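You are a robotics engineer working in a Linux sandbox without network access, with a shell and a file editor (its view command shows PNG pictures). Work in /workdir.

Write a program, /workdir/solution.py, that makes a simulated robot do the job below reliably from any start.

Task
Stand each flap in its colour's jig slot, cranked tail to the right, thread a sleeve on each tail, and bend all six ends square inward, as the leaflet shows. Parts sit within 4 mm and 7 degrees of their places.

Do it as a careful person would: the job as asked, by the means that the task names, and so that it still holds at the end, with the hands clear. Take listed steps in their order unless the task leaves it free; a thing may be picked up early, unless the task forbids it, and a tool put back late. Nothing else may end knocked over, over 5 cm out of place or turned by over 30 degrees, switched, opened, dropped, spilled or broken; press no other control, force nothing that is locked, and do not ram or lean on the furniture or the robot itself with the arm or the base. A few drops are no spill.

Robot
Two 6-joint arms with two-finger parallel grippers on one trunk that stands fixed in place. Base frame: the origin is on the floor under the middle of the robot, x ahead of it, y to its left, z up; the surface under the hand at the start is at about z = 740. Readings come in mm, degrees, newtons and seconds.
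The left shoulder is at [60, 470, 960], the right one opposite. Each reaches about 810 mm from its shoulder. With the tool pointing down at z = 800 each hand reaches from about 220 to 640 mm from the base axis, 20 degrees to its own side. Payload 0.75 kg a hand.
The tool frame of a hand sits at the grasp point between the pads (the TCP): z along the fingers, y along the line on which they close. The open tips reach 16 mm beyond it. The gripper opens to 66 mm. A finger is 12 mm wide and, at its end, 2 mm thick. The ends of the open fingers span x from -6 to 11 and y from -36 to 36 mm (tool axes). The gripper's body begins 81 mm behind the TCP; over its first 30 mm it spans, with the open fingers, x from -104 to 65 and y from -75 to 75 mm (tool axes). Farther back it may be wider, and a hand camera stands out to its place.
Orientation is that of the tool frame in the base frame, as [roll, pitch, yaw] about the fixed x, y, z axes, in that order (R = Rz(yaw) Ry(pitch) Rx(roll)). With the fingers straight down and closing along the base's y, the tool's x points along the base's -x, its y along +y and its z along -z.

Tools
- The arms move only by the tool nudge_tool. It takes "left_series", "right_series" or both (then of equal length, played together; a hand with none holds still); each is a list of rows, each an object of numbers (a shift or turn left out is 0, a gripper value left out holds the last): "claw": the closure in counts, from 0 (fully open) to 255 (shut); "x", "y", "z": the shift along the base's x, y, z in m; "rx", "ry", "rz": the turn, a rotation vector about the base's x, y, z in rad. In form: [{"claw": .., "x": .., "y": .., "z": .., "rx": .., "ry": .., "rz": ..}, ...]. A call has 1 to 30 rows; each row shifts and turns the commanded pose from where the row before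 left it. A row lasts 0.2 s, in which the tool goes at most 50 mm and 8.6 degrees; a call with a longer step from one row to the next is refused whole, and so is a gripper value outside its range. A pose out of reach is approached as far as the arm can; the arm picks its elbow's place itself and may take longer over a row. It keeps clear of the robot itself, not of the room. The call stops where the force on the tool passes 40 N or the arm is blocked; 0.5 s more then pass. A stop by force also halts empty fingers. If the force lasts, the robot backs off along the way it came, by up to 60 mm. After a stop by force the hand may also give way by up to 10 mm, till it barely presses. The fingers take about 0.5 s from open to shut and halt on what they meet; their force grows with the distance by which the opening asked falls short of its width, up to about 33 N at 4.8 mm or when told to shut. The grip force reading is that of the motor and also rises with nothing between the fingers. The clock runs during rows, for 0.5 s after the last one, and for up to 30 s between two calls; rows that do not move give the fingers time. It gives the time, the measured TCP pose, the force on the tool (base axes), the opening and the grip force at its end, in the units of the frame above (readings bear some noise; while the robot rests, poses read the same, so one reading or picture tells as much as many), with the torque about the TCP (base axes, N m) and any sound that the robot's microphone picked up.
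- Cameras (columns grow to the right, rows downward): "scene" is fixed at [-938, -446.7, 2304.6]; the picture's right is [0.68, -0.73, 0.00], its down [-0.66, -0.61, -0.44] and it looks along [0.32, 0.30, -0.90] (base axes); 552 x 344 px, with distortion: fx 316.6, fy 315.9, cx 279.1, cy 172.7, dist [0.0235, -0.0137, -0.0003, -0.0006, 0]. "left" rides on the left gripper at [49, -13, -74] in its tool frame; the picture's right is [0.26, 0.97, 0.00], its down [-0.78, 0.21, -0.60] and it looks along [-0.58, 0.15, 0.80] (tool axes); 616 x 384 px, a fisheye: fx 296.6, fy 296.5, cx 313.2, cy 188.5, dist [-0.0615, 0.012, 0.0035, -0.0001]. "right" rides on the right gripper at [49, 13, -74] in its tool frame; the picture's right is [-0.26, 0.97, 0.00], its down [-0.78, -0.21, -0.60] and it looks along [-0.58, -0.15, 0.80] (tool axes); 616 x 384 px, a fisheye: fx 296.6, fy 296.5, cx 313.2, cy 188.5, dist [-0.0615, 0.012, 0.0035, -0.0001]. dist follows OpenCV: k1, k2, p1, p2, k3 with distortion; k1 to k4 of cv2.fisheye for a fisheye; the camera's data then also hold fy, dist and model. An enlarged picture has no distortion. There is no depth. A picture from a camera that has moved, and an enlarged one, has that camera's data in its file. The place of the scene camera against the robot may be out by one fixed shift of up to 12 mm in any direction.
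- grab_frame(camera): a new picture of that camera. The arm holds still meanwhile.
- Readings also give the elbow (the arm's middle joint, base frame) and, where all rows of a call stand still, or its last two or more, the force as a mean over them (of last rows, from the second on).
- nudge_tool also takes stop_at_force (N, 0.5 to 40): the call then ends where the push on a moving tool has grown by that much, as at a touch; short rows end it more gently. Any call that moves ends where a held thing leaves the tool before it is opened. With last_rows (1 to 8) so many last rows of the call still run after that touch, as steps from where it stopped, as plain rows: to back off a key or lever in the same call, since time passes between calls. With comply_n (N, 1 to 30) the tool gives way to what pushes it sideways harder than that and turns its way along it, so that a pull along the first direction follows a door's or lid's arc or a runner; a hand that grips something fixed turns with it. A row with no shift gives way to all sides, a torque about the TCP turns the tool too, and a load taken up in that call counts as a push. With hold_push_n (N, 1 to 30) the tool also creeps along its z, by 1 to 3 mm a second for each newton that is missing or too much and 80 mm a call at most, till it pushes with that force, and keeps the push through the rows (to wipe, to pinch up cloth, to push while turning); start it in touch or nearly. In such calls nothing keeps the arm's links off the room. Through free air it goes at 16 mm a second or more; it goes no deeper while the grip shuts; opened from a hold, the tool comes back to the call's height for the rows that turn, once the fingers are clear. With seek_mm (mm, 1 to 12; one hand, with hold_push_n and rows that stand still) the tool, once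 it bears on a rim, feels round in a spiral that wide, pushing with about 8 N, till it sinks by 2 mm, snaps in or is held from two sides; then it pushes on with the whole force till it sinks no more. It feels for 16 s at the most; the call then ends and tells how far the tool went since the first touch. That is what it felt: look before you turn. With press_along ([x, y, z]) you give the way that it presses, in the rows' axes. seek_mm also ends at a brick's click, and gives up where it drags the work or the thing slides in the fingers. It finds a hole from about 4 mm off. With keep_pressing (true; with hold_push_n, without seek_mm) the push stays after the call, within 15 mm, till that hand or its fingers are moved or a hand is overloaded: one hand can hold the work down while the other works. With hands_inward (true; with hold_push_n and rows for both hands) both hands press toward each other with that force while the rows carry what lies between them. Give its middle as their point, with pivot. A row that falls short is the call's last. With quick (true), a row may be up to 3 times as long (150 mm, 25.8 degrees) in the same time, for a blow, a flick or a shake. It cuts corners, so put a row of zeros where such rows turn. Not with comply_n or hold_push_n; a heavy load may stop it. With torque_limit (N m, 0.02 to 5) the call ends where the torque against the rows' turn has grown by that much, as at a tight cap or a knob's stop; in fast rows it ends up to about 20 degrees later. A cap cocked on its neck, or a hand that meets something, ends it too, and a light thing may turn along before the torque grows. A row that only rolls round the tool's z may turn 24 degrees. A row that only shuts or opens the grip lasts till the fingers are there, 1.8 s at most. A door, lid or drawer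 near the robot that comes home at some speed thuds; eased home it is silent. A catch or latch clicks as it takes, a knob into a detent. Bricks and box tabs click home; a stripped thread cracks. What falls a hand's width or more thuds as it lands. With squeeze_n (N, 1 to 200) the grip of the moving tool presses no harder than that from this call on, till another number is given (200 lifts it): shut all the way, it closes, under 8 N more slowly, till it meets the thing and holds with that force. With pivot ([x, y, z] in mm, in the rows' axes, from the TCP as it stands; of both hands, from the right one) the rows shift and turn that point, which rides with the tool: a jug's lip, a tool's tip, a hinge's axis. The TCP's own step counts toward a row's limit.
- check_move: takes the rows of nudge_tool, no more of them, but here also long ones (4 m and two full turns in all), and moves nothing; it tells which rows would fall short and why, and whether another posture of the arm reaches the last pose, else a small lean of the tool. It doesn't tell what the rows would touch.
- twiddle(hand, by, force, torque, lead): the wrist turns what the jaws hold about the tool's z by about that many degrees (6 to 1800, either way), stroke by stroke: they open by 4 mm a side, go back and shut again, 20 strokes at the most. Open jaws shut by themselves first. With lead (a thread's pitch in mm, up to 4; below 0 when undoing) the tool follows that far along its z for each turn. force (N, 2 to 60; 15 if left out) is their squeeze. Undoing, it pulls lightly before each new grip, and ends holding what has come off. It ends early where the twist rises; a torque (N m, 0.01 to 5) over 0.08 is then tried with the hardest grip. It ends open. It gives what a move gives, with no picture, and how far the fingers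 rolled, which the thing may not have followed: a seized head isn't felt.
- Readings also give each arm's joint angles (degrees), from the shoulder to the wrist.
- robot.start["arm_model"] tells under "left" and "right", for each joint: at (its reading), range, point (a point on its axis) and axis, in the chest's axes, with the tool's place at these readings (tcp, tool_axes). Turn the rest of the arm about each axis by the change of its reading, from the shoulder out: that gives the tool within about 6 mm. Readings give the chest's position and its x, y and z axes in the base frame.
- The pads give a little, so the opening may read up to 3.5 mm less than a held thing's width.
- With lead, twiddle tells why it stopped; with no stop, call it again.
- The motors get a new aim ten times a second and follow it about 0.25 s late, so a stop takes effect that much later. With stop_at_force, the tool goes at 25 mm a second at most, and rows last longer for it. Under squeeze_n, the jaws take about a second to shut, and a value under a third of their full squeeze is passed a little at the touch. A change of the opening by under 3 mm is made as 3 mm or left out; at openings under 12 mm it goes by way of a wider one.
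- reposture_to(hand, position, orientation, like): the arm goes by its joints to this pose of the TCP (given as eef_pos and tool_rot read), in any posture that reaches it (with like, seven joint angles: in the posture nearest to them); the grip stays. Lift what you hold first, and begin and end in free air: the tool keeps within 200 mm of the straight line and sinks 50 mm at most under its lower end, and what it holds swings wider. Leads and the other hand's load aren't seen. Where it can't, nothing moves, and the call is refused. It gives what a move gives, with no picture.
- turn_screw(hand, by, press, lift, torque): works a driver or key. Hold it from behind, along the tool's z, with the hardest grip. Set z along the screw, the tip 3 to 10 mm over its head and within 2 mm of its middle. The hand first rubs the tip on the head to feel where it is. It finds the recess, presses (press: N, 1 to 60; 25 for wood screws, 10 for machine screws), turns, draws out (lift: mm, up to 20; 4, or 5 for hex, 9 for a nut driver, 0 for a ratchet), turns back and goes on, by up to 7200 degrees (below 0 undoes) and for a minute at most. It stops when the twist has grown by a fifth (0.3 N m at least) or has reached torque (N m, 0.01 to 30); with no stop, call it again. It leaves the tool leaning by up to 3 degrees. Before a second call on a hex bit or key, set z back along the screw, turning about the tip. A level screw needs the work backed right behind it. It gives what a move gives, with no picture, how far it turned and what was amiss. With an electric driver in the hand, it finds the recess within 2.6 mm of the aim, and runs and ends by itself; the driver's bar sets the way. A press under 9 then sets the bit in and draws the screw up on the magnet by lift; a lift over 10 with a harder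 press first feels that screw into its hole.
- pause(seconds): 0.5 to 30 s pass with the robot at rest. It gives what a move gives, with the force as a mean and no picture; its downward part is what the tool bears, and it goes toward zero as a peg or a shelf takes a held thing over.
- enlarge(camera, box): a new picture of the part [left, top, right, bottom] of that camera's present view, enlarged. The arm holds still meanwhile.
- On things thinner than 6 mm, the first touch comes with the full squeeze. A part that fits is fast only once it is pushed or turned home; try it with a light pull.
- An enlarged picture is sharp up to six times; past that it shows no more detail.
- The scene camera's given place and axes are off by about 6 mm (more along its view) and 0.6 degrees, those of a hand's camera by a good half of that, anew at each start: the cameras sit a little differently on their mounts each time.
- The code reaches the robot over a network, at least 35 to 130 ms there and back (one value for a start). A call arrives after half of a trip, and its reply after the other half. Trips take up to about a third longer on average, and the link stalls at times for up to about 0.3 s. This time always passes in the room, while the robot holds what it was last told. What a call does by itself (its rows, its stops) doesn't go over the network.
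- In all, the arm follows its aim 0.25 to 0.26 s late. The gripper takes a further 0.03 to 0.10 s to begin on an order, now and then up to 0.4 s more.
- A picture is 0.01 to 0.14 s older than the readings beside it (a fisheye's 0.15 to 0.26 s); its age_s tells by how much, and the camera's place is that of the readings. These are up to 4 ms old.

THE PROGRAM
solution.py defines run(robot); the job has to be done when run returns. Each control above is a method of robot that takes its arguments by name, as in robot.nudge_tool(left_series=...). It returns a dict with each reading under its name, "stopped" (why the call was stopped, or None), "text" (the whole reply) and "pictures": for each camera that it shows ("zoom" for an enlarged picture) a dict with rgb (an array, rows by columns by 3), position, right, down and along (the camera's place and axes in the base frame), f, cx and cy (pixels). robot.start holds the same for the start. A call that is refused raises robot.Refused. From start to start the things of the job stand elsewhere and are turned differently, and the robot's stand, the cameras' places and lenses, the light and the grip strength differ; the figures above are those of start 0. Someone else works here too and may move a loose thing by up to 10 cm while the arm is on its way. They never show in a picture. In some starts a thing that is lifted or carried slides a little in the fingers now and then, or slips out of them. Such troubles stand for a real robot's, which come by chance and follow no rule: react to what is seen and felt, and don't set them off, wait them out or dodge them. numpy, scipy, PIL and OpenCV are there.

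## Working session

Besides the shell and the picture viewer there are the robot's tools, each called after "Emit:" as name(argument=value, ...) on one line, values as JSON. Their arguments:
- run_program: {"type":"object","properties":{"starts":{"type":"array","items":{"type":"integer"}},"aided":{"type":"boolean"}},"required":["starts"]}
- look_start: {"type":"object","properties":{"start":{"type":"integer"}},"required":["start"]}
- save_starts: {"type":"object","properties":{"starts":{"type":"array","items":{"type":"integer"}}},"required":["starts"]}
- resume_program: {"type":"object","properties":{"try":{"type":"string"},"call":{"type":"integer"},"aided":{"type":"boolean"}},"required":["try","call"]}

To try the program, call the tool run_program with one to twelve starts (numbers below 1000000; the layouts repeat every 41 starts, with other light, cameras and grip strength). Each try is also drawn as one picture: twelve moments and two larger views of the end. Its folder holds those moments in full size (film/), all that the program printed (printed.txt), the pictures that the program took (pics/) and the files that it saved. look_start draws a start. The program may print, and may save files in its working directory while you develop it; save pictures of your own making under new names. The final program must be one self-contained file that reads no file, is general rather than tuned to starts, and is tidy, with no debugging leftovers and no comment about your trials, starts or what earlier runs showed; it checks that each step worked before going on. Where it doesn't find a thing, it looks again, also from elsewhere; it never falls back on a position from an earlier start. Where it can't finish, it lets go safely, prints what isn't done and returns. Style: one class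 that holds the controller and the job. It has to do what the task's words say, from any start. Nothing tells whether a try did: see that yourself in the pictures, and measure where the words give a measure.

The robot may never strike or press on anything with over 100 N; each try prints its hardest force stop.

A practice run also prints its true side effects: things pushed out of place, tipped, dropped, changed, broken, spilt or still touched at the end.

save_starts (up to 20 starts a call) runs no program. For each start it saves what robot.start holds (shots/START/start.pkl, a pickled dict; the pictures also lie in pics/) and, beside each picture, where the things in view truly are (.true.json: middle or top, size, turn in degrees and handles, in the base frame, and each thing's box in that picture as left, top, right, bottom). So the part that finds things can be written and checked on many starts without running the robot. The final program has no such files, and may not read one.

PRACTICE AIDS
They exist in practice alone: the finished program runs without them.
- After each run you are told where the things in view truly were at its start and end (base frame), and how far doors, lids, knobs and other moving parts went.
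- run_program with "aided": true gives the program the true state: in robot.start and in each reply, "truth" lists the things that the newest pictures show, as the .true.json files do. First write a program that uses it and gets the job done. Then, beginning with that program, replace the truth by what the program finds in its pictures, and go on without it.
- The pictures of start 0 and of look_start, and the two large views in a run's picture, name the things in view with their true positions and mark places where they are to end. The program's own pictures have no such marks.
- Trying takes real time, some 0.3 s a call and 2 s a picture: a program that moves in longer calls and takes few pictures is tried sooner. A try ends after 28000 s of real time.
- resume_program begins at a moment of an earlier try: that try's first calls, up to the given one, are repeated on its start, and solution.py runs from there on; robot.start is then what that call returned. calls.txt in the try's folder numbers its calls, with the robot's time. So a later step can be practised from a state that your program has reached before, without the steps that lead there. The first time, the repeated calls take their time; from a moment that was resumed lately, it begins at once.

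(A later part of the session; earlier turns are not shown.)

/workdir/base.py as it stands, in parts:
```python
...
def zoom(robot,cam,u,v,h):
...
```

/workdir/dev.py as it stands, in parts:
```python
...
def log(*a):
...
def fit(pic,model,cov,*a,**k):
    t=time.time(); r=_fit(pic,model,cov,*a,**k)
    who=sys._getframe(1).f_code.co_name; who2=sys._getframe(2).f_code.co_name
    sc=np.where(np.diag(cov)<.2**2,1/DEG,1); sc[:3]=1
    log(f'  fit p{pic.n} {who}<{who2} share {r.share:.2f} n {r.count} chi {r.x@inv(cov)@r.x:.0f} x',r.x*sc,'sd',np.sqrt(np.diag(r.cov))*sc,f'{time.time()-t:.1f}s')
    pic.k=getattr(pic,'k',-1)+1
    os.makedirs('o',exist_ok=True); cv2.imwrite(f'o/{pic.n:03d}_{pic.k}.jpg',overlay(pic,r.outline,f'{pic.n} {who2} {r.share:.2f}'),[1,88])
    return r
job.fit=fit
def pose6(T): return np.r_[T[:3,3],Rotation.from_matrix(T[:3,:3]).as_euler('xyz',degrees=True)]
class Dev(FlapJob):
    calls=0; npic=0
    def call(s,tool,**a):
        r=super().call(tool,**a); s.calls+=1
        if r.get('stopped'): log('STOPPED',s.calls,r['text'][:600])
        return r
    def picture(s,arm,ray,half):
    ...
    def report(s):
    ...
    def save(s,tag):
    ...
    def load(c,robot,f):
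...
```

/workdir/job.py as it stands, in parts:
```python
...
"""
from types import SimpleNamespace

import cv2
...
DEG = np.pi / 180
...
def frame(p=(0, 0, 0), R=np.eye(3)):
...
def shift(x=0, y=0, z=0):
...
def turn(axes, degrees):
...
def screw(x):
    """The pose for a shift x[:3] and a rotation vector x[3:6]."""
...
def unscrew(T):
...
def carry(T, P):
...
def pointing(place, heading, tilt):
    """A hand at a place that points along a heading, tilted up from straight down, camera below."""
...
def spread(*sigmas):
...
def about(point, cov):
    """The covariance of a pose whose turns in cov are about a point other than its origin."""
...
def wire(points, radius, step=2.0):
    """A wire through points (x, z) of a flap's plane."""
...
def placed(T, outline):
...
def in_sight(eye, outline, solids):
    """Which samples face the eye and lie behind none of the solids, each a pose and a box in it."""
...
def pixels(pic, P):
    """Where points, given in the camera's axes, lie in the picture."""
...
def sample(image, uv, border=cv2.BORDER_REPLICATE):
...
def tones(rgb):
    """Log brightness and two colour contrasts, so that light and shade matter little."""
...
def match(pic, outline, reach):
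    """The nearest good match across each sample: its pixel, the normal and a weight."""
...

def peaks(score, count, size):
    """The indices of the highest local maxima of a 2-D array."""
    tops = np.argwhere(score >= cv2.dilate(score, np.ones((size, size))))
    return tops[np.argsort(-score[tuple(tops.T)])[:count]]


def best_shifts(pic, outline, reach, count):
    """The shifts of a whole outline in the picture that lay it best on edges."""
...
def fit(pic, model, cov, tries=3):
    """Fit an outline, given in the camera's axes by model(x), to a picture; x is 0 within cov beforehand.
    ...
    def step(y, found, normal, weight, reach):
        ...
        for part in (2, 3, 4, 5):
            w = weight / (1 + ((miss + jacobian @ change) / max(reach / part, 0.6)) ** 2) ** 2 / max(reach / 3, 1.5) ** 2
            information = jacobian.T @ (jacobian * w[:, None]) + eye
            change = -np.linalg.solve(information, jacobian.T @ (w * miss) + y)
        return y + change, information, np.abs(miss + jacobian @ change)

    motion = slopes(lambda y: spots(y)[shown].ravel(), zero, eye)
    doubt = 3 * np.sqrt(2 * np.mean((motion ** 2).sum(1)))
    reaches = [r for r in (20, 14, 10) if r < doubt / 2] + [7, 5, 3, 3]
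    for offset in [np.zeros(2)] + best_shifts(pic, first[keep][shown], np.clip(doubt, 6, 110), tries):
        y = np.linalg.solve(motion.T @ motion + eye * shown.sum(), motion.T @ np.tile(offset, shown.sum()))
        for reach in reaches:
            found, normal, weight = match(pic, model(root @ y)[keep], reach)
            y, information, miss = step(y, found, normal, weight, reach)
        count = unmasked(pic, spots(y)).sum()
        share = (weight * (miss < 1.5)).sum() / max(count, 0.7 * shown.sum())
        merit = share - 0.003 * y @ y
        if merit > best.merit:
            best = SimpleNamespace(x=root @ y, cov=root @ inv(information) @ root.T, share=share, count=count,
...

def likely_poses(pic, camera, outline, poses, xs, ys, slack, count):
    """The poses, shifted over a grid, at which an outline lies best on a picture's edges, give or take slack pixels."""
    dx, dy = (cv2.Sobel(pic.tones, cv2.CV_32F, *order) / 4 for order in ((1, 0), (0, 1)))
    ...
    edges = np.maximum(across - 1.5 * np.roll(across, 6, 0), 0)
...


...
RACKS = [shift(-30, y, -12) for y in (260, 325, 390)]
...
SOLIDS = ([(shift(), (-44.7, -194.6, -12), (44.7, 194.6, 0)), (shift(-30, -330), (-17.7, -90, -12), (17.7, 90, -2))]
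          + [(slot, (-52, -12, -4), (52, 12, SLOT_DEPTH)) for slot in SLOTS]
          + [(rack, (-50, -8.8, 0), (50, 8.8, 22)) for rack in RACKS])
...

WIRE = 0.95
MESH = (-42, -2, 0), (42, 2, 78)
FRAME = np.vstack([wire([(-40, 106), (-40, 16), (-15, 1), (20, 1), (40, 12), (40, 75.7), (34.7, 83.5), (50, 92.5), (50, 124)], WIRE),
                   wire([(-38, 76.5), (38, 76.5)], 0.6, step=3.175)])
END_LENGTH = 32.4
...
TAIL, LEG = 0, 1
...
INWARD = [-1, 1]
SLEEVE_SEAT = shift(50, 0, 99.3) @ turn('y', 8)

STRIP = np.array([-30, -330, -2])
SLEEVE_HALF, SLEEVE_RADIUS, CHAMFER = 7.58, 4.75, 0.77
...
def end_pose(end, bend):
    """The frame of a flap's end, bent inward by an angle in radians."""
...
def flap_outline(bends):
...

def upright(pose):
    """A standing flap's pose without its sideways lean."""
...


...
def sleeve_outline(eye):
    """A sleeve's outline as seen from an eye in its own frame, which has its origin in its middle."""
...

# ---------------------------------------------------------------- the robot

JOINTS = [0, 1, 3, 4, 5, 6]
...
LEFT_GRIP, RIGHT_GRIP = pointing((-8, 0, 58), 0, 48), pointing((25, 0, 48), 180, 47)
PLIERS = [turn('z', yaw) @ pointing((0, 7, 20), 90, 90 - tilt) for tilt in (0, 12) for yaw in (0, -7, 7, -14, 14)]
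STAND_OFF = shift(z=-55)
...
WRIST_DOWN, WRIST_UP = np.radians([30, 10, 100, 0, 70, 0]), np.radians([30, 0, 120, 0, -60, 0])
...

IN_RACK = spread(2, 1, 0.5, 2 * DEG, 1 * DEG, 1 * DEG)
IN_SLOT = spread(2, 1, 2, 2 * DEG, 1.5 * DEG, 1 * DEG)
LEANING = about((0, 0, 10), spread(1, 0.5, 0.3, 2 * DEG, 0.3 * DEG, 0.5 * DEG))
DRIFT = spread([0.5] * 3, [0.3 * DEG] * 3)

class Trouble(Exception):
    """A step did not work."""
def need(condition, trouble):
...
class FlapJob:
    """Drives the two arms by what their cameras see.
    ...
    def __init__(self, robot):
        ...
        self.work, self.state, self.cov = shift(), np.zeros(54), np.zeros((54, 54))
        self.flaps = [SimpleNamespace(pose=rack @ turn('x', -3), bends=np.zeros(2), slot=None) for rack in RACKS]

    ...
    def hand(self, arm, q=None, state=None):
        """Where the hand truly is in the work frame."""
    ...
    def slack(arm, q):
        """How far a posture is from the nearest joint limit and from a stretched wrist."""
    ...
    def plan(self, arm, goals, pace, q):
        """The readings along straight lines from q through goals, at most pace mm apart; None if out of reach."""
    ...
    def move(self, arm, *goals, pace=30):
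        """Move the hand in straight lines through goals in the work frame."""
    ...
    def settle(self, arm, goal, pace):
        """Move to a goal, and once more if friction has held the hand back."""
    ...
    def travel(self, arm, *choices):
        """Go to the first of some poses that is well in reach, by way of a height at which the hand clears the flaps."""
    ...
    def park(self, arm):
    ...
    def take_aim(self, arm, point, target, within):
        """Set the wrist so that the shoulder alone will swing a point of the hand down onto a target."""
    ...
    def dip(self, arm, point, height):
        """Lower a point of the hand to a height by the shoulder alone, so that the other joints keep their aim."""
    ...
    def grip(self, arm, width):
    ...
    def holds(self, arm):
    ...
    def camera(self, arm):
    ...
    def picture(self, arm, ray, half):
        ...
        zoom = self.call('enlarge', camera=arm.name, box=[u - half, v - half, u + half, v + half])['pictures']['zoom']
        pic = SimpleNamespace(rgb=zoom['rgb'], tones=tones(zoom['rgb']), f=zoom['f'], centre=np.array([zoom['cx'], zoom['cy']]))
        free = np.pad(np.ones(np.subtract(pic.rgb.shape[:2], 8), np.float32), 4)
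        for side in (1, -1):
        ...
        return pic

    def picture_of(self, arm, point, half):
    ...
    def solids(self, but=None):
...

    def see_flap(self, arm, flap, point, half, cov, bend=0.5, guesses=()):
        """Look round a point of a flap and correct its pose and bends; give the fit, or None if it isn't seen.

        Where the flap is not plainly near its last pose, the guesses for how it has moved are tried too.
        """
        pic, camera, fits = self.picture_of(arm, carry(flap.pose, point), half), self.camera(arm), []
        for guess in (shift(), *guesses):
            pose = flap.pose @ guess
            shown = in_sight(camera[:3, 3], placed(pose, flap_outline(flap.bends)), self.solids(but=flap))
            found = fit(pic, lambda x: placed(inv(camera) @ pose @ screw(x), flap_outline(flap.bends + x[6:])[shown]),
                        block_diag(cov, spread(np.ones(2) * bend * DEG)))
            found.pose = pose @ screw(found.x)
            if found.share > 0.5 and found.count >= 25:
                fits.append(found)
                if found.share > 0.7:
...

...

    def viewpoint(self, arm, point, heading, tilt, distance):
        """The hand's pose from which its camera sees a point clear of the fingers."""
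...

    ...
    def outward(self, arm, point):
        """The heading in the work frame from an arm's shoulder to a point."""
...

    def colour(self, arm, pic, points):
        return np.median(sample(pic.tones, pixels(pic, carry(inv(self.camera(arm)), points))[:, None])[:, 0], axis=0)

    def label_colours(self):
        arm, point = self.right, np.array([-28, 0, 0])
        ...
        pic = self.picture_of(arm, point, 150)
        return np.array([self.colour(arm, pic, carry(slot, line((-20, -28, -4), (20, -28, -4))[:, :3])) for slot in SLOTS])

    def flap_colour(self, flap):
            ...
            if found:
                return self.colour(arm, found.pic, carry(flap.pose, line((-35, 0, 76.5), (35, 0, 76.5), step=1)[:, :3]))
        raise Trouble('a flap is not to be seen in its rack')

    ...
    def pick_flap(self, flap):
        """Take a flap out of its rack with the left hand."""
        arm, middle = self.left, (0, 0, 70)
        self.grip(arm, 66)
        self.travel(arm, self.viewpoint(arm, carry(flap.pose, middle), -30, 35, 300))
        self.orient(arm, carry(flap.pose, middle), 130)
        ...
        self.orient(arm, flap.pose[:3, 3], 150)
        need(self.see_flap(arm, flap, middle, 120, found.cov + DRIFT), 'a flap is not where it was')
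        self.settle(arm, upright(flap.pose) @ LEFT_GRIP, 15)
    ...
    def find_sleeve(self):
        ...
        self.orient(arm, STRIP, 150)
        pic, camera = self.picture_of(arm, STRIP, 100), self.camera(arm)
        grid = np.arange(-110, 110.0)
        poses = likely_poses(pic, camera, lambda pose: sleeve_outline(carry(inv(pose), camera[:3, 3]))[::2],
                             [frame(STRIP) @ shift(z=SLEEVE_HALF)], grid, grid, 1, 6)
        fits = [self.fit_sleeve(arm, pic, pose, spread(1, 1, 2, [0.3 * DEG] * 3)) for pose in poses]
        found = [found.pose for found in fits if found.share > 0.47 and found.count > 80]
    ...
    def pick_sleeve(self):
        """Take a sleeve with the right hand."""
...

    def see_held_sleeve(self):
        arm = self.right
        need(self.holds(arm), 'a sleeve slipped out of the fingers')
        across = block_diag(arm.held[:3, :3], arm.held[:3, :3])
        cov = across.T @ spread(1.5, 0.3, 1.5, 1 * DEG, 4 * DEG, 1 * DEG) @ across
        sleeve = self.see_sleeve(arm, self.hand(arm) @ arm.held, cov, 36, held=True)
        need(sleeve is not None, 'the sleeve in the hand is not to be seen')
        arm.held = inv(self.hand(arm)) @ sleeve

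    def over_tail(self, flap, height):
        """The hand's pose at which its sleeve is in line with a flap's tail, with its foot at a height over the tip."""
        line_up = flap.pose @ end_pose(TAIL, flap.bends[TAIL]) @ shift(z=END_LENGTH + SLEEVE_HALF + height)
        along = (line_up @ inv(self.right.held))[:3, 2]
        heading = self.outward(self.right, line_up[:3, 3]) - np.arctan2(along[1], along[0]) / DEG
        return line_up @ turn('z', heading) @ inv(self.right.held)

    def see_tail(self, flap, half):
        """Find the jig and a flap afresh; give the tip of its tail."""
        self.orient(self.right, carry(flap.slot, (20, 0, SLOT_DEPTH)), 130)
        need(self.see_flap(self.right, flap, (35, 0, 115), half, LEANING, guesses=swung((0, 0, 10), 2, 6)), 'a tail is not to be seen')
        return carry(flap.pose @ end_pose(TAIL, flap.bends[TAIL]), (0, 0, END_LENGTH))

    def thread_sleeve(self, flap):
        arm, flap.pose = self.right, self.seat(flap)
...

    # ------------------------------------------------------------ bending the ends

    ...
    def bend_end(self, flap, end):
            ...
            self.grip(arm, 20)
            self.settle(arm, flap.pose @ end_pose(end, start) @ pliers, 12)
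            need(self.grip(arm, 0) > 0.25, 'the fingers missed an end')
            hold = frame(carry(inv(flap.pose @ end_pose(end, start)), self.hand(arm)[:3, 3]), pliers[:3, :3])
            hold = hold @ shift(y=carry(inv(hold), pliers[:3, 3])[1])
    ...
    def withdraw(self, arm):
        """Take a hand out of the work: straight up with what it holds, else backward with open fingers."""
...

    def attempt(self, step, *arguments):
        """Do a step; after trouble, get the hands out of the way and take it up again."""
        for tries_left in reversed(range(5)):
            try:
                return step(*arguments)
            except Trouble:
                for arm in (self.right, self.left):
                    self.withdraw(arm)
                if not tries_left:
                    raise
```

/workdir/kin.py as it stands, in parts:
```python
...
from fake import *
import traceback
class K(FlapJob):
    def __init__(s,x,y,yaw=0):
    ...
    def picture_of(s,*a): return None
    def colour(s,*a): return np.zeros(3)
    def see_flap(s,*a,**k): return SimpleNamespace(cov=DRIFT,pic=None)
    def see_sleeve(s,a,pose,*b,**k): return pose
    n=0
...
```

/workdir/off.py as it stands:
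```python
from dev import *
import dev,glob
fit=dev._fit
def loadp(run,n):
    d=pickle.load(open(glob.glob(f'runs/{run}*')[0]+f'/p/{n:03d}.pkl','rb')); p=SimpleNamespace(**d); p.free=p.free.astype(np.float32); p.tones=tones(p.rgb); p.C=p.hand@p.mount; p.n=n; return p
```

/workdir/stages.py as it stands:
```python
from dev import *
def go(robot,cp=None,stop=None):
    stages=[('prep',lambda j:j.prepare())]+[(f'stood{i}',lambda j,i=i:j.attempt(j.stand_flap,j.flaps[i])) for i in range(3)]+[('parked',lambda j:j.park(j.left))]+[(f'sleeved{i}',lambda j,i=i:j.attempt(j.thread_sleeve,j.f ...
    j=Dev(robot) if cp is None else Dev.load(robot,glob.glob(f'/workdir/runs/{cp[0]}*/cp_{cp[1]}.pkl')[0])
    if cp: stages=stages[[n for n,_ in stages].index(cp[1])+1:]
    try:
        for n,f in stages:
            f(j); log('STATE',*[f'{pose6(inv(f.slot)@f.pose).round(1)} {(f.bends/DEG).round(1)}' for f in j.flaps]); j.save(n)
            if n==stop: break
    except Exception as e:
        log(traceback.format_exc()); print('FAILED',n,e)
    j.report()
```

```bash
cd /workdir && cp job.py old/job_c.py && python - <<'EOF'
s=open('job.py').read()
def rep(a,b,n=1):
    global s
    assert s.count(a)==n,(s.count(a),a)
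    s=s.replace(a,b)
rep("from types import SimpleNamespace\n","from contextlib import suppress\nfrom types import SimpleNamespace\n")
rep("""    reaches = [r for r in (20, 14, 10) if r < doubt / 2] + [7, 5, 3, 3]
    for offset in [np.zeros(2)] + best_shifts(pic, first[keep][shown], np.clip(doubt, 6, 110), tries):
""","""    coarse, fine = [r for r in (20, 14, 10) if r < doubt / 2], [7, 5, 3, 3]
    offsets = best_shifts(pic, first[keep][shown], np.clip(doubt, 6, 110), tries) if tries else []
    for offset, reaches in [(np.zeros(2), fine)] + [(offset, coarse + fine) for offset in offsets]:
""")
rep('''def peaks(score, count, size):''','''def on_edges(pic, outline):
    """How many samples of an outline, given in the camera's axes, lie on edges."""
    found, normal, weight = match(pic, outline, 3)
    return weight[np.abs(((pixels(pic, outline[:, :3]) - found) * normal).sum(1)) < 1.5].sum()


def peaks(score, count, size):''')
rep("WIRE = 0.95\n","WIRE, PITCH = 0.95, 6.35\n")
rep("wire([(-38, 76.5), (38, 76.5)], 0.6, step=3.175)])","wire([(-38, 76.5), (38, 76.5)], 0.6, step=PITCH / 2)])")
rep('''def upright(pose):''','''def flap_void(bends):
    """Where the mesh and the ends would go on if the flap were higher than thought."""
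    beyond = wire([(0, END_LENGTH + 1), (0, END_LENGTH + PITCH)], WIRE, step=1)
    return np.vstack([wire([(-36, 76.5 + PITCH), (28, 76.5 + PITCH)], 0.6, step=PITCH / 2)]
                     + [placed(end_pose(end, bends[end]), beyond) for end in (TAIL, LEG)])


def upright(pose):''')
rep('''# ---------------------------------------------------------------- the robot
''','''def fit_flap(pic, flap, solids, cov, bend_cov, guesses):
    """The best fit of a flap near its last pose, with its true pose and bends, or None.

    Where the flap is not plainly there, the guesses for how it has moved are tried too.
    """
    def fitted(pose, tries):
        shown = in_sight(pic.camera[:3, 3], placed(pose, flap_outline(flap.bends)), solids)
        found = fit(pic, lambda x: placed(inv(pic.camera) @ pose @ screw(x), flap_outline(flap.bends + x[6:])[shown]),
                    block_diag(cov, bend_cov), tries)
        found.pose, found.bends, found.cov = pose @ screw(found.x), flap.bends + found.x[6:], found.cov[:6, :6]
        moved = unscrew(inv(flap.pose) @ found.pose)
        strays = on_edges(pic, placed(inv(pic.camera) @ found.pose, flap_void(found.bends))) / max(found.count, 60)
        found.good = found.share > 0.5 and found.count >= 25
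        found.merit = found.good + found.share - strays - min(0.003 * moved @ inv(cov) @ moved, 0.06)
        return found

    fits = []
    for guess in (shift(), *guesses):
        fits.append(fitted(flap.pose @ guess, 3))
        if fits[-1].good and fits[-1].share > 0.7:
            break
    if cov[2, 2] > 1:
        fits += [fitted(best_of(fits).pose @ shift(z=z), 0) for z in (-PITCH, PITCH)]
    return best_of(fits) if best_of(fits).good else None


def fit_sleeve(pic, pose, cov):
    """The best fit of a sleeve near a pose, whichever way its flats are turned, with its true pose."""
    fits = []
    for roll in (0, 10, 20):
        rolled = turn('z', roll)
        outline = placed(rolled, sleeve_outline(carry(inv(pose @ rolled), pic.camera[:3, 3])))
        fits.append(fit(pic, lambda x: placed(inv(pic.camera) @ pose @ screw(x), outline), cov, tries=2))
    found = best_of(fits)
    found.pose, found.good = pose @ screw(found.x), found.share > 0.45 and found.count > 40
    return found


def colour(pic, points):
    return np.median(sample(pic.tones, pixels(pic, carry(inv(pic.camera), points))[:, None])[:, 0], axis=0)


# ---------------------------------------------------------------- the robot
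''')
rep('''def likely_poses(pic, camera, outline, poses, xs, ys, slack, count):''','''def best_of(fits):
    return max(fits, key=lambda found: found.merit)


def likely_poses(pic, camera, outline, poses, xs, ys, slack, count):''')
rep("""        pic = SimpleNamespace(rgb=zoom['rgb'], tones=tones(zoom['rgb']), f=zoom['f'], centre=np.array([zoom['cx'], zoom['cy']]))
""","""        pic = SimpleNamespace(rgb=zoom['rgb'], tones=tones(zoom['rgb']), camera=self.camera(arm),
                              f=zoom['f'], centre=np.array([zoom['cx'], zoom['cy']]))
""")
a=s.index("    def see_flap(self"); b=s.index("    def viewpoint(self")
s=s[:a]+'''    def see_flap(self, arm, flap, point, half, cov, bend=0.5, guesses=()):
        """Look round a point of a flap and correct its pose and bends; give the fit, or None if it isn't seen."""
        pic = self.picture_of(arm, carry(flap.pose, point), half)
        found = fit_flap(pic, flap, self.solids(but=flap), cov, spread(np.ones(2) * bend * DEG), guesses)
        if found:
            flap.pose, flap.bends, found.pic = found.pose, found.bends, pic
        return found

    def see_sleeve(self, arm, pose, cov, half):
        """The true pose of a sleeve that is near a pose, or None if it isn't seen."""
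        found = fit_sleeve(self.picture_of(arm, pose[:3, 3], half), pose, cov)
        return found.pose if found.good else None

'''+s[b:]
a=s.index("    def colour(self"); b=s.index("    def label_colours(self")
s=s[:a]+s[b:]
rep("self.colour(arm, pic, carry(slot","colour(pic, carry(slot")
rep("self.colour(arm, found.pic,","colour(found.pic,")
rep("SimpleNamespace(pose=rack @ turn('x', -3), bends=np.zeros(2), slot=None) for rack in RACKS]","SimpleNamespace(rack=rack @ turn('x', -3), pose=rack @ turn('x', -3), bends=np.zeros(2), slot=None, offered=False)\n                      for rack in RACKS]")
rep("IN_RACK = spread(2, 1, 0.5,","IN_RACK = spread(1.7, 1, 1,")
rep("""        arm, middle = self.left, (0, 0, 70)
        self.grip(arm, 66)
""","""        arm, middle, flap.pose = self.left, (0, 0, 70), flap.rack
        self.grip(arm, 66)
""")
rep("need(self.see_flap(arm, flap, middle, 120, found.cov + DRIFT)","need(self.see_flap(arm, flap, middle, 120, found.cov + 2 * DRIFT)")
rep("""        pic, camera = self.picture_of(arm, STRIP, 100), self.camera(arm)
        grid = np.arange(-110, 110.0)
        poses = likely_poses(pic, camera, lambda pose: sleeve_outline(carry(inv(pose), camera[:3, 3]))[::2],""","""        pic, grid = self.picture_of(arm, STRIP, 100), np.arange(-110, 110.0)
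        poses = likely_poses(pic, pic.camera, lambda pose: sleeve_outline(carry(inv(pose), pic.camera[:3, 3]))[::2],""")
rep("self.fit_sleeve(arm, pic, pose, spread(1, 1, 2,","fit_sleeve(pic, pose, spread(1, 1, 2,")
a=s.index("    def see_held_sleeve(self"); b=s.index("    def see_tail(self")
s=s[:a]+'''    def see_held_sleeve(self):
        """Find how the sleeve sits in the fingers, in which it may have turned."""
        arm = self.right
        need(self.holds(arm), 'a sleeve slipped out of the fingers')
        across = block_diag(arm.held[:3, :3], arm.held[:3, :3])
        cov = across.T @ spread(1.5, 0.5, 1.5, 2.5 * DEG, 4 * DEG, 1.5 * DEG) @ across
        pic, fits = self.picture_of(arm, carry(self.hand(arm), arm.held[:3, 3]), 36), []
        pic.free[4:-4, 4:-4] = 1
        for angle in (0, -12, 12, -24, 24, -36, 36):
            fits.append(fit_sleeve(pic, self.hand(arm) @ frame(arm.held[:3, 3]) @ turn('y', angle) @ frame(R=arm.held[:3, :3]), cov))
            if fits[-1].share > 0.6:
                break
        need(best_of(fits).good, 'the sleeve in the hand is not to be seen')
        arm.held = inv(self.hand(arm)) @ best_of(fits).pose

    def over_tail(self, flap, height, side):
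        """The hand's pose at which its sleeve is in line with a flap's tail, with its foot at a height over the tip."""
        line_up = flap.pose @ end_pose(TAIL, flap.bends[TAIL]) @ shift(z=END_LENGTH + SLEEVE_HALF + height)
        along = (line_up @ inv(self.right.held))[:3, 2]
        heading = self.outward(self.right, line_up[:3, 3]) + side - np.arctan2(along[1], along[0]) / DEG
        return line_up @ turn('z', heading) @ inv(self.right.held)

'''+s[b:]
a=s.index("    def thread_sleeve(self"); b=s.index("    # ------------------------------------------------------------ bending the ends")
s=s[:a]+'''    def has_sleeve(self, flap):
        """Whether a sleeve rests on a flap's crank; it is looked for from several sides."""
        arm, seat = self.right, flap.pose @ SLEEVE_SEAT
        self.grip(arm, 66)
        for side in (0, -25, 25):
            self.travel(arm, self.viewpoint(arm, seat[:3, 3], self.outward(arm, seat[:3, 3]) + side, 35, 185))
            self.see_tail(flap, 90)
            if self.see_sleeve(arm, flap.pose @ SLEEVE_SEAT, ON_CRANK, 36) is not None:
                return True
        return False

    def choose_side(self, flap):
        """How far off the arm's own plane the hand must come to a tail to leave its joints room."""
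        def merit(side):
            path = self.plan(self.right, [self.over_tail(flap, height, side) for height in (25, -40)], 200, WRIST_DOWN)
            return min(15 * DEG, *[self.slack(self.right, q) for q in path[-2:]]) - 0.1 * abs(side) * DEG if path else -np.inf
        return max((0, -15, 15, -30, 30), key=merit)

    def thread_sleeve(self, flap):
        arm, flap.pose = self.right, self.seat(flap)
        if not self.holds(arm):
            if flap.offered and self.has_sleeve(flap):
                return
            self.pick_sleeve()
        self.see_held_sleeve()
        side, flap.offered = self.choose_side(flap), True
        self.travel(arm, self.over_tail(flap, 25, side) @ shift(z=-60))
        self.see_tail(flap, 95)
        self.see_held_sleeve()
        for _ in range(10):
            self.move(arm, self.over_tail(flap, 7, side), pace=15)
            tip = self.see_tail(flap, 80)
            self.see_held_sleeve()
            foot = carry(arm.held, (0, 0, -SLEEVE_HALF))
            self.take_aim(arm, foot, tip, 0.45)
            self.dip(arm, foot, tip[2] - 7)
            tip = self.see_tail(flap, 80)
            self.see_held_sleeve()
            inside = carry(inv(self.hand(arm) @ arm.held), tip)
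            if inside[2] > 3 - SLEEVE_HALF and norm(inside[:2]) < 3:
                break
            self.move(arm, shift(z=tip[2] + 7 - carry(self.hand(arm), foot)[2]) @ self.hand(arm), pace=15)
        else:
            raise Trouble('a sleeve does not go onto its tail')
        self.move(arm, self.over_tail(flap, -40, side), pace=10)
        self.grip(arm, 30)
        self.move(arm, shift(z=30) @ self.hand(arm) @ shift(z=-40))
        self.see_tail(flap, 90)
        need(self.see_sleeve(arm, flap.pose @ SLEEVE_SEAT, ON_CRANK, 36) is not None, 'a sleeve is not on its tail')

'''+s[b:]
rep("DRIFT = spread(","ON_CRANK = spread(1, 1, 2, 5 * DEG, 5 * DEG, 0.1 * DEG)\nDRIFT = spread(")
rep("SLEEVE_SEAT = shift(50, 0, 99.3) @ turn('y', 8)","SLEEVE_SEAT = shift(50, 0, 98.7) @ turn('y', 9)")
rep("pointing((0, 7, 20), 90, 90 - tilt)","pointing((0, 5.5, 20), 90, 90 - tilt)")
rep("""            self.settle(arm, flap.pose @ end_pose(end, start) @ pliers, 12)
            need(self.grip(arm, 0) > 0.25, 'the fingers missed an end')
""","""            for deeper in (0, -2, 2):
                self.settle(arm, flap.pose @ end_pose(end, start) @ pliers @ shift(z=deeper), 12)
                if self.grip(arm, 0) > 0.25:
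                    break
                self.grip(arm, 20)
            else:
                raise Trouble('the fingers missed an end')
""")
a=s.index("    def attempt(self")
s=s[:a]+'''    def attempt(self, step, *arguments):
        """Do a step; after trouble, get the hands out of the way and take it up again."""
        for tries_left in reversed(range(5)):
            try:
                return step(*arguments)
            except Trouble:
                for arm in (self.right, self.left):
                    with suppress(Trouble):
                        self.withdraw(arm)
                if not tries_left:
                    raise

    def let_go(self, arm):
        """Set down what a hand holds on the free part of the board, and take the hand away."""
        if self.holds(arm):
            place = np.array([-110, 200 if arm is self.left else -60, SLEEVE_HALF - 12])
            self.travel(arm, frame(place - carry(self.hand(arm), arm.held[:3, 3])) @ self.hand(arm))
            self.grip(arm, 30)
        self.park(arm)

    def steps(self):
        """What there is to do, in order: words for it, a method and its arguments."""
        flaps = list(zip(('left', 'middle', 'right'), self.flaps))
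        return ([(f'stand the {name} flap', self.stand_flap, flap) for name, flap in flaps]
                + [('take the left hand away', self.park, self.left)]
                + [(f'thread a sleeve on the {name} flap', self.thread_sleeve, flap) for name, flap in flaps]
                + [(f'bend the tail of the {name} flap', self.bend_end, flap, TAIL) for name, flap in flaps]
                + [(f'bend the leg of the {name} flap', self.bend_end, flap, LEG) for name, flap in flaps]
                + [(f'check the {name} flap', self.bend_end, flap, TAIL) for name, flap in flaps]
                + [('take the right hand away', self.park, self.right)])

    def run(self):
        done = 0
        try:
            self.attempt(self.prepare)
            for _, step, *arguments in self.steps():
                self.attempt(step, *arguments)
                done += 1
            print('All three flaps are stood, sleeved and bent.')
        except Trouble as trouble:
            for arm in (self.left, self.right):
                with suppress(Trouble):
                    self.let_go(arm)
            print(f'Stopped because {trouble}. Not done: ' + '; '.join(words for words, *_ in self.steps()[done:]) + '.')


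def run(robot):
    FlapJob(robot).run()
'''
open('job.py','w').write(s)
d=open('dev.py').read()
d=d.replace("""    def colour(s,*a):
        c=super().colour(*a); log('colour',c); return c
""","")
d=d.replace("who=sys._getframe(1).f_code.co_name; who2=sys._getframe(2).f_code.co_name","who,who2=[f.name for f in traceback.extract_stack()[::-1][1:] if f.name not in('fitted','fit_flap','<listcomp>')][:2]")
d=d.replace("job.fit=fit\n","""job.fit=fit
_ff=job.fit_flap
def fit_flap(pic,flap,*a):
    r=_ff(pic,flap,*a)
    log(f'  FLAP p{pic.n}',traceback.extract_stack()[-3].name,None if r is None else f'share {r.share:.2f} merit {r.merit-1:.2f} n {r.count} moved {pose6(inv(flap.pose)@r.pose).round(1)} bends {(r.bends/DEG).round(1)}')
    return r
job.fit_flap=fit_flap
""")
open('dev.py','w').write(d)
open('stages.py','w').write('''from dev import *
NAMES=['stood0','stood1','stood2','parked','sleeved0','sleeved1','sleeved2']+[f'bent{e}{i}' for e in(0,1,2) for i in range(3)]+['end']
def go(robot,cp=None,stop=None,cls=Dev):
    j=cls(robot) if cp is None else cls.load(robot,glob.glob(f'/workdir/runs/{cp[0]}*/cp_{cp[1]}.pkl')[0])
    n='prep'
    try:
        if cp is None: j.attempt(j.prepare); j.save('prep')
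        for n,(_,f,*a) in list(zip(NAMES,j.steps()))[NAMES.index(cp[1])+1 if cp and cp[1]!='prep' else 0:]:
            j.attempt(f,*a); log('STATE',*[f'{pose6(inv(f.slot)@f.pose).round(1)} {(f.bends/DEG).round(1)}' for f in j.flaps]); j.save(n)
            if n==stop: break
    except Exception as e:
        log(traceback.format_exc()); print('FAILED',n,e)
        for arm in (j.left,j.right):
            with suppress(Trouble): j.let_go(arm)
    j.report()
''')
k=open('kin.py').read()
k=k.replace("    def colour(s,*a): return np.zeros(3)\n","    def see_held_sleeve(s): pass\n    def choose_side(s,f):\n        r=super().choose_side(f); s.pl.append(f's{r}'); return r\n").replace("import traceback\n","import traceback,job\njob.colour=lambda *a:np.zeros(3)\n")
open('kin.py','w').write(k)
EOF
cat > t6.py <<'EOF'
from off import *
import re,job
job.fit=dev._fit
# replay the watch fits from priors a mesh pitch up and down
bad=0;tot=0
for run in sys.argv[1:]:
  seen=set()
  for l in open(f'runs/{run}/log.txt'):
    m=re.match(r'  fit p(\d+) see_flap<(watch_held_flap|inspect_flap)',l)
    if not m or m.group(1) in seen: continue
    seen.add(m.group(1)); p=loadp(run,int(m.group(1))); p.camera=p.C
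    k=max(i for i,f in enumerate(p.flaps) if f[0][2,3]>-5)
    pose,b=p.flaps[k]; sol=SOLIDS+[(f[0],*MESH) for i,f in enumerate(p.flaps) if i!=k]
    out=[]
    for dz in(0,-6,6):
        r=dev._ff(p,SimpleNamespace(pose=pose@shift(z=dz),bends=b),sol,about((25,0,48),spread(4,.7,4,.7*DEG,4*DEG,.7*DEG)),spread([.5*DEG]*2),())
        out.append((inv(pose)@r.pose)[2,3] if r else 99)
    tot+=1
    if np.ptp(out)>1.5 or abs(out[0])>2.5: bad+=1; print(run,m.group(1),k,np.round(out,1),f'{r.share:.2f}' if r else '')
print(bad,tot)
EOF
time python kin.py; time python t6.py 023_start46 023_start45 023_start76 023_start34 023_start43
```

```text
460 -240 ok ['320', '320', '380', 's0', 's0', 's0', 0, 0, 0, 0, 0, 0] {'r:bend_end': '8 [ 29.  29. 159.  29. -97. -86.]'}
460 -340 ok ['320', '380', '500', 's0', 's0', 's0', 0, 0, 2, 0, 0, 1] {'l:pick_flap': '6 [ 70.  64.  40. -50.  65.  87.]'}
560 -140 ok ['380', '320', '320', 's0', 's0', 's0', 0, 0, 0, 5, 0, 0] {'r:bend_end': '7 [ 59.  63.  44.  93. -57. -76.]'}
510 -140 ok ['380', '320', '320', 's0', 's0', 's0', 0, 0, 0, 0, 0, 0] {'r:bend_end': '8 [ 64.  62.  57.  77. -68. -58.]'}
460 -140 ok ['380', '320', '320', 's0', 's0', 's0', 0, 0, 0, 0, 0, 0] {}
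560 -290 ok ['320', '320', '500', 's0', 's0', 's0', 0, 0, 0, 0, 0, 0] {'l:pick_flap': '6 [ 59.  64.  41. -49.  57.  80.]'}
510 -340 FAIL stand_flap>pick_flap>settle>move>need [] {}
410 -290 ok ['320', '320', '440', 's0', 's0', 's0', 0, 0, 9, 0, 0, 1] {'r:park': '8 [ 37.   8. 170.  37. -82.  89.]', 'r:bend_end': '5 [  2.  -3. 173.  -7. -69. -24.]'}
023_start46 74 2 [6.2 5.8 6.6] 0.69
023_start76 36 0 [99.  99.   4.7] 0.54
023_start76 43 0 [-1.5 -1.8 17.2] 0.58
023_start76 76 2 [-2.6 -2.6 -2.5] 0.81
023_start34 47 1 [-2.9 -2.9 -2.8] 0.87
5 66
real	0m17.744s
user	0m17.771s
sys	0m0.076s

real	0m25.416s
user	0m25.363s
sys	0m0.187s
```

```bash
cd /workdir && grep -n -E "p3[3-9] |p4[0-4] |TROUBLE|WATCH" runs/023_start76/log.txt | cut -c1-170 | head -50; python ov.py 023_start76 3 0.8 r36 r43 r39
```

```text
81:WATCH [-2.   1.2  0.4  0.6 -0.5  0.2] in slot [-1.8  3.6 67.3  0.8 -0.3  0.2]
92:  fit p33 fit_furniture<orient share 0.84 n 293 chi 3 x [ 0.11  0.12  0.61  0.13 -0.05 -0.07] sd [0.14 0.21 0.17 0.05 0.07 0.07] 0.0s
93:  fit p34 see_flap<see_held_flap share 0.80 n 59 chi 0 x [ 0.01 -0.05 -0.02 -0.04 -0.    0.04  0.    0.  ] sd [0.24 0.11 0.15 0.11 0.2  0.15 0.5  0.5 ] 0.0s
94:  fit p35 see_flap<watch_held_flap share 0.77 n 203 chi 1 x [-0.87  0.56  0.33  0.45 -0.4   0.1   0.03  0.05] sd [0.64 0.49 0.33 0.18 0.22 0.16 0.46 0.43] 0.1s
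95:WATCH [-0.9  0.6  0.3  0.5 -0.4  0.1] in slot [-1.3  0.5 25.6 -0.6 -0.9  0.1]
97:  fit p36 see_flap<watch_held_flap share 0.54 n 171 chi 2 x [ 0.32  0.06  4.56  0.41  2.53  0.44 -0.05  0.07] sd [0.93 0.72 0.38 0.3  0.3  0.24 0.49 0.48] 0.1s
98:  fit p36 see_flap<watch_held_flap share 0.40 n 168 chi 3 x [-1.4  -0.31 -3.83 -0.06  2.79  0.57 -0.02  0.02] sd [0.87 0.66 0.54 0.35 0.3  0.29 0.49 0.48] 0.1s
99:  fit p36 see_flap<watch_held_flap share 0.74 n 175 chi 1 x [-0.29 -0.    0.77 -0.38 -1.37  0.25  0.09  0.01] sd [0.8  0.61 0.28 0.21 0.22 0.18 0.47 0.44] 0.1s
100:WATCH [-6.5 -0.   4.6 -0.3  6.6  0.3] in slot [-4.5  1.   8.7 -0.9  6.8  0.2]
102:  fit p37 fit_furniture<orient share 0.81 n 281 chi 1 x [ 0.27  0.08 -0.04  0.1   0.05  0.02] sd [0.19 0.29 0.18 0.07 0.07 0.08] 0.0s
103:  fit p38 see_flap<see_held_flap share 0.82 n 77 chi 1 x [ 0.05  0.   -0.05 -0.09 -0.01  0.12  0.    0.  ] sd [0.25 0.1  0.17 0.11 0.19 0.17 0.5  0.5 ] 0.0s
110:  fit p39 fit_furniture<orient share 0.85 n 314 chi 3 x [-0.11  0.27  0.19 -0.06 -0.07 -0.07] sd [0.14 0.22 0.16 0.06 0.06 0.07] 0.0s
111:  fit p40 see_flap<see_held_flap share 0.73 n 48 chi 1 x [ 0.02  0.12 -0.01  0.22 -0.02  0.06  0.    0.  ] sd [0.25 0.15 0.18 0.13 0.2  0.18 0.5  0.5 ] 0.0s
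112:  fit p41 see_flap<watch_held_flap share 0.68 n 198 chi 1 x [ 0.02  0.75  0.02  0.73  0.04 -0.12 -0.03  0.04] sd [0.67 0.5  0.33 0.16 0.2  0.17 0.46 0.43] 0.1s
113:  fit p41 see_flap<watch_held_flap share 0.42 n 190 chi 3 x [ 4.01  0.12  2.36  0.36  2.7  -0.25 -0.04 -0.  ] sd [0.87 0.66 0.49 0.28 0.32 0.28 0.48 0.48] 0.1s
114:  fit p41 see_flap<watch_held_flap share 0.68 n 203 chi 5 x [ 6.31  0.59 -3.11  0.7  -7.83 -0.02 -0.05 -0.02] sd [0.59 0.43 0.26 0.17 0.19 0.16 0.46 0.43] 0.1s
115:  fit p41 see_flap<watch_held_flap share 0.36 n 187 chi 14 x [ 8.5  -0.41 -5.53  0.48  3.68  0.47 -0.02 -0.  ] sd [0.8  0.61 0.58 0.25 0.29 0.3  0.47 0.48] 0.1s
116:  fit p41 see_flap<watch_held_flap share 0.31 n 207 chi 4 x [ 0.93 -0.29  8.02 -0.34  1.25  0.34  0.02  0.01] sd [0.83 0.57 0.27 0.23 0.29 0.24 0.49 0.49] 0.1s
117:  fit p41 see_flap<watch_held_flap share 0.33 n 184 chi 11 x [ 9.73 -0.2  -7.1   0.37  0.84  0.1  -0.   -0.04] sd [0.72 0.63 0.73 0.28 0.3  0.36 0.48 0.49] 0.1s
118:  fit p41 see_flap<watch_held_flap share 0.29 n 217 chi 2 x [ 4.45  0.36 -1.11  0.58 -1.15  0.43 -0.01  0.03] sd [0.62 0.46 0.16 0.24 0.26 0.23 0.5  0.49] 0.1s
119:  fit p41 see_flap<watch_held_flap share 0.29 n 180 chi 3 x [ 3.48 -0.16 -6.4   0.22 -0.64 -0.01 -0.05 -0.02] sd [0.64 0.61 0.74 0.3  0.35 0.37 0.46 0.47] 0.1s
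120:  fit p41 see_flap<watch_held_flap share 0.31 n 217 chi 3 x [ 5.08 -0.5   1.16 -0.08  0.6  -0.12 -0.01 -0.02] sd [0.71 0.5  0.15 0.23 0.25 0.25 0.49 0.48] 0.1s
121:  fit p41 see_flap<watch_held_flap share 0.30 n 179 chi 13 x [-12.04   0.56   5.03   0.16  -1.16   0.1   -0.01   0.01] sd [0.43 0.66 0.8  0.27 0.26 0.47 0.48 0.46] 0.
122:  fit p41 see_flap<watch_held_flap share 0.34 n 217 chi 1 x [ 2.54 -0.52 -1.89 -0.27  0.87 -0.02 -0.03 -0.04] sd [0.87 0.6  0.19 0.22 0.29 0.25 0.49 0.48] 0.1s
123:  fit p41 see_flap<watch_held_flap share 0.31 n 176 chi 7 x [-11.65  -0.07   1.73   0.06   2.06   0.13   0.     0.01] sd [0.42 0.74 0.75 0.45 0.3  0.44 0.5  0.49] 0.1
124:  fit p41 see_flap<watch_held_flap share 0.36 n 217 chi 2 x [-2.    0.16  2.62  0.27 -1.01  0.4   0.01  0.01] sd [0.79 0.58 0.28 0.22 0.27 0.21 0.49 0.46] 0.1s
125:  fit p41 see_flap<watch_held_flap share 0.31 n 172 chi 1 x [-3.86 -0.02 -2.28  0.18 -0.21  0.16 -0.01 -0.  ] sd [0.49 0.61 0.85 0.38 0.29 0.39 0.47 0.49] 0.1s
126:  fit p41 see_flap<watch_held_flap share 0.34 n 217 chi 2 x [-2.51  0.27 -4.63  0.09  2.13  0.07  0.    0.02] sd [0.92 0.66 0.34 0.22 0.32 0.25 0.49 0.47] 0.1s
127:  fit p41 see_flap<watch_held_flap share 0.34 n 165 chi 5 x [ 1.1   0.23 -7.92  0.55  0.74  0.11 -0.02  0.03] sd [0.46 0.57 0.88 0.33 0.24 0.34 0.46 0.48] 0.1s
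128:  fit p41 see_flap<watch_held_flap share 0.32 n 217 chi 2 x [-3.19 -0.04  5.13  0.03  1.52  0.04 -0.01  0.01] sd [0.92 0.7  0.46 0.29 0.4  0.26 0.49 0.49] 0.1s
129:WATCH [ 0.   0.8  0.   0.7  0.  -0.1] in slot [ 1.5 -0.4 22.8  0.4 -0.9 -0. ]
131:  fit p42 see_flap<watch_held_flap share 0.56 n 168 chi 1 x [ 2.92 -0.41  0.02 -0.45 -1.11 -0.28 -0.05 -0.04] sd [0.89 0.69 0.56 0.27 0.3  0.25 0.49 0.48] 0.1s
132:  fit p42 see_flap<watch_held_flap share 0.40 n 165 chi 4 x [ 5.76  0.03  1.95  0.36  1.68  0.11 -0.01  0.01] sd [0.92 0.72 0.61 0.35 0.35 0.3  0.48 0.48] 0.1s
133:  fit p42 see_flap<watch_held_flap share 0.69 n 172 chi 4 x [ 6.11  0.22 -3.29  0.07 -7.76 -0.01  0.03 -0.02] sd [0.85 0.62 0.32 0.23 0.25 0.2  0.47 0.44] 0.1s
134:  fit p42 see_flap<watch_held_flap share 0.34 n 162 chi 13 x [13.96 -0.28  0.92  0.22  0.28  0.25  0.01 -0.02] sd [0.85 0.69 0.66 0.34 0.31 0.32 0.48 0.49] 0.1s
135:  fit p42 see_flap<watch_held_flap share 0.34 n 168 chi 15 x [-11.73   0.13  -3.73  -0.69  -2.39   0.32   0.02   0.02] sd [1.15 0.81 0.32 0.38 0.41 0.27 0.5  0.49] 0.
136:  fit p42 see_flap<watch_held_flap share 0.36 n 159 chi 14 x [10.54 -0.53 -0.63  0.09  4.23  0.05 -0.05 -0.  ] sd [0.88 0.78 0.73 0.47 0.52 0.3  0.47 0.5 ] 0.1s
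137:  fit p42 see_flap<watch_held_flap share 0.36 n 172 chi 22 x [-9.24  0.16 -7.1  -0.71 -7.68  0.17  0.    0.  ] sd [1.06 0.76 0.21 0.35 0.4  0.29 0.5  0.5 ] 0.1s
138:  fit p42 see_flap<watch_held_flap share 0.36 n 156 chi 4 x [-8.67 -0.03 -1.05 -0.08  1.17  0.15 -0.    0.03] sd [0.57 0.7  0.9  0.32 0.27 0.4  0.47 0.48] 0.1s
139:  fit p42 see_flap<watch_held_flap share 0.31 n 176 chi 4 x [ 7.76  0.06 -1.61  0.35 -0.04 -0.   -0.01  0.03] sd [0.87 0.66 0.21 0.27 0.27 0.24 0.5  0.49] 0.1s
140:  fit p42 see_flap<watch_held_flap share 0.30 n 154 chi 1 x [-3.77 -0.01 -1.15  0.08  0.41  0.04  0.01 -0.  ] sd [0.66 0.82 0.93 0.51 0.38 0.41 0.48 0.49] 0.1s
141:  fit p42 see_flap<watch_held_flap share 0.34 n 183 chi 3 x [ 0.68 -0.73 -0.62 -0.3   0.88  1.1   0.01  0.01] sd [0.9  0.64 0.23 0.23 0.27 0.25 0.49 0.48] 0.1s
142:  fit p42 see_flap<watch_held_flap share 0.30 n 146 chi 1 x [ 1.38 -0.02 -2.88  0.05 -0.23  0.07  0.01  0.  ] sd [0.53 0.63 0.83 0.34 0.3  0.45 0.47 0.49] 0.1s
143:  fit p42 see_flap<watch_held_flap share 0.27 n 188 chi 2 x [-0.99 -0.25  2.19 -0.38 -2.26  0.38  0.01  0.01] sd [1.24 0.77 0.27 0.27 0.34 0.31 0.49 0.5 ] 0.1s
144:  fit p42 see_flap<watch_held_flap share 0.37 n 144 chi 22 x [-19.27  -0.14  -4.4    0.07   1.93  -0.05  -0.02   0.  ] sd [0.27 0.76 0.92 0.45 0.2  0.42 0.49 0.45] 0.
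145:  fit p42 see_flap<watch_held_flap share 0.25 n 191 chi 4 x [ 6.19 -0.56  1.39 -0.23  1.51  0.33 -0.    0.02] sd [1.2  0.75 0.41 0.3  0.49 0.31 0.49 0.49] 0.1s
146:  fit p42 see_flap<watch_held_flap share 0.36 n 144 chi 24 x [-16.48  -0.33  -7.6    0.04  -1.77  -0.19  -0.02   0.  ] sd [0.45 0.67 1.13 0.4  0.26 0.48 0.48 0.49] 0.
147:  fit p42 see_flap<watch_held_flap share 0.29 n 195 chi 1 x [ 4.31 -0.43  0.11 -0.36 -0.6   0.18 -0.    0.01] sd [1.04 0.73 0.49 0.22 0.26 0.29 0.48 0.49] 0.1s
148:WATCH [-0.6  0.2 -0.1  0.1  0.2 -0. ] in slot [-1.9  0.6  0.6  0.3  0.5 -0. ]
151:  fit p43 see_flap<inspect_flap share 0.82 n 167 chi 2 x [-0.55  0.62 -0.02  2.34  0.14  0.18 -0.09 -0.48] sd [0.83 0.63 0.49 0.23 0.24 0.17 0.98 0.86] 0.1s
```

View /workdir/v.png

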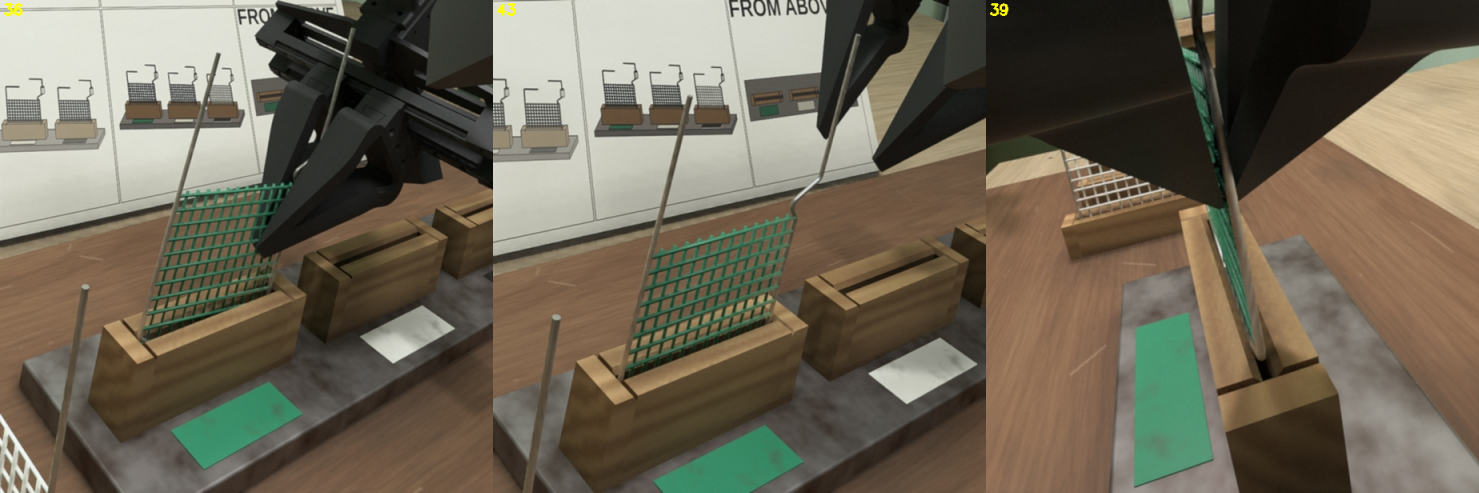

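```bash
cd /workdir && cat > solution.py <<'EOF'
import sys; sys.path.insert(0,'/workdir')
from stages import go
def run(robot): go(robot)
EOF
rm -rf runs/00* runs/01*/p runs/01*/o runs/01*/pics
```

```text
(no output)
```

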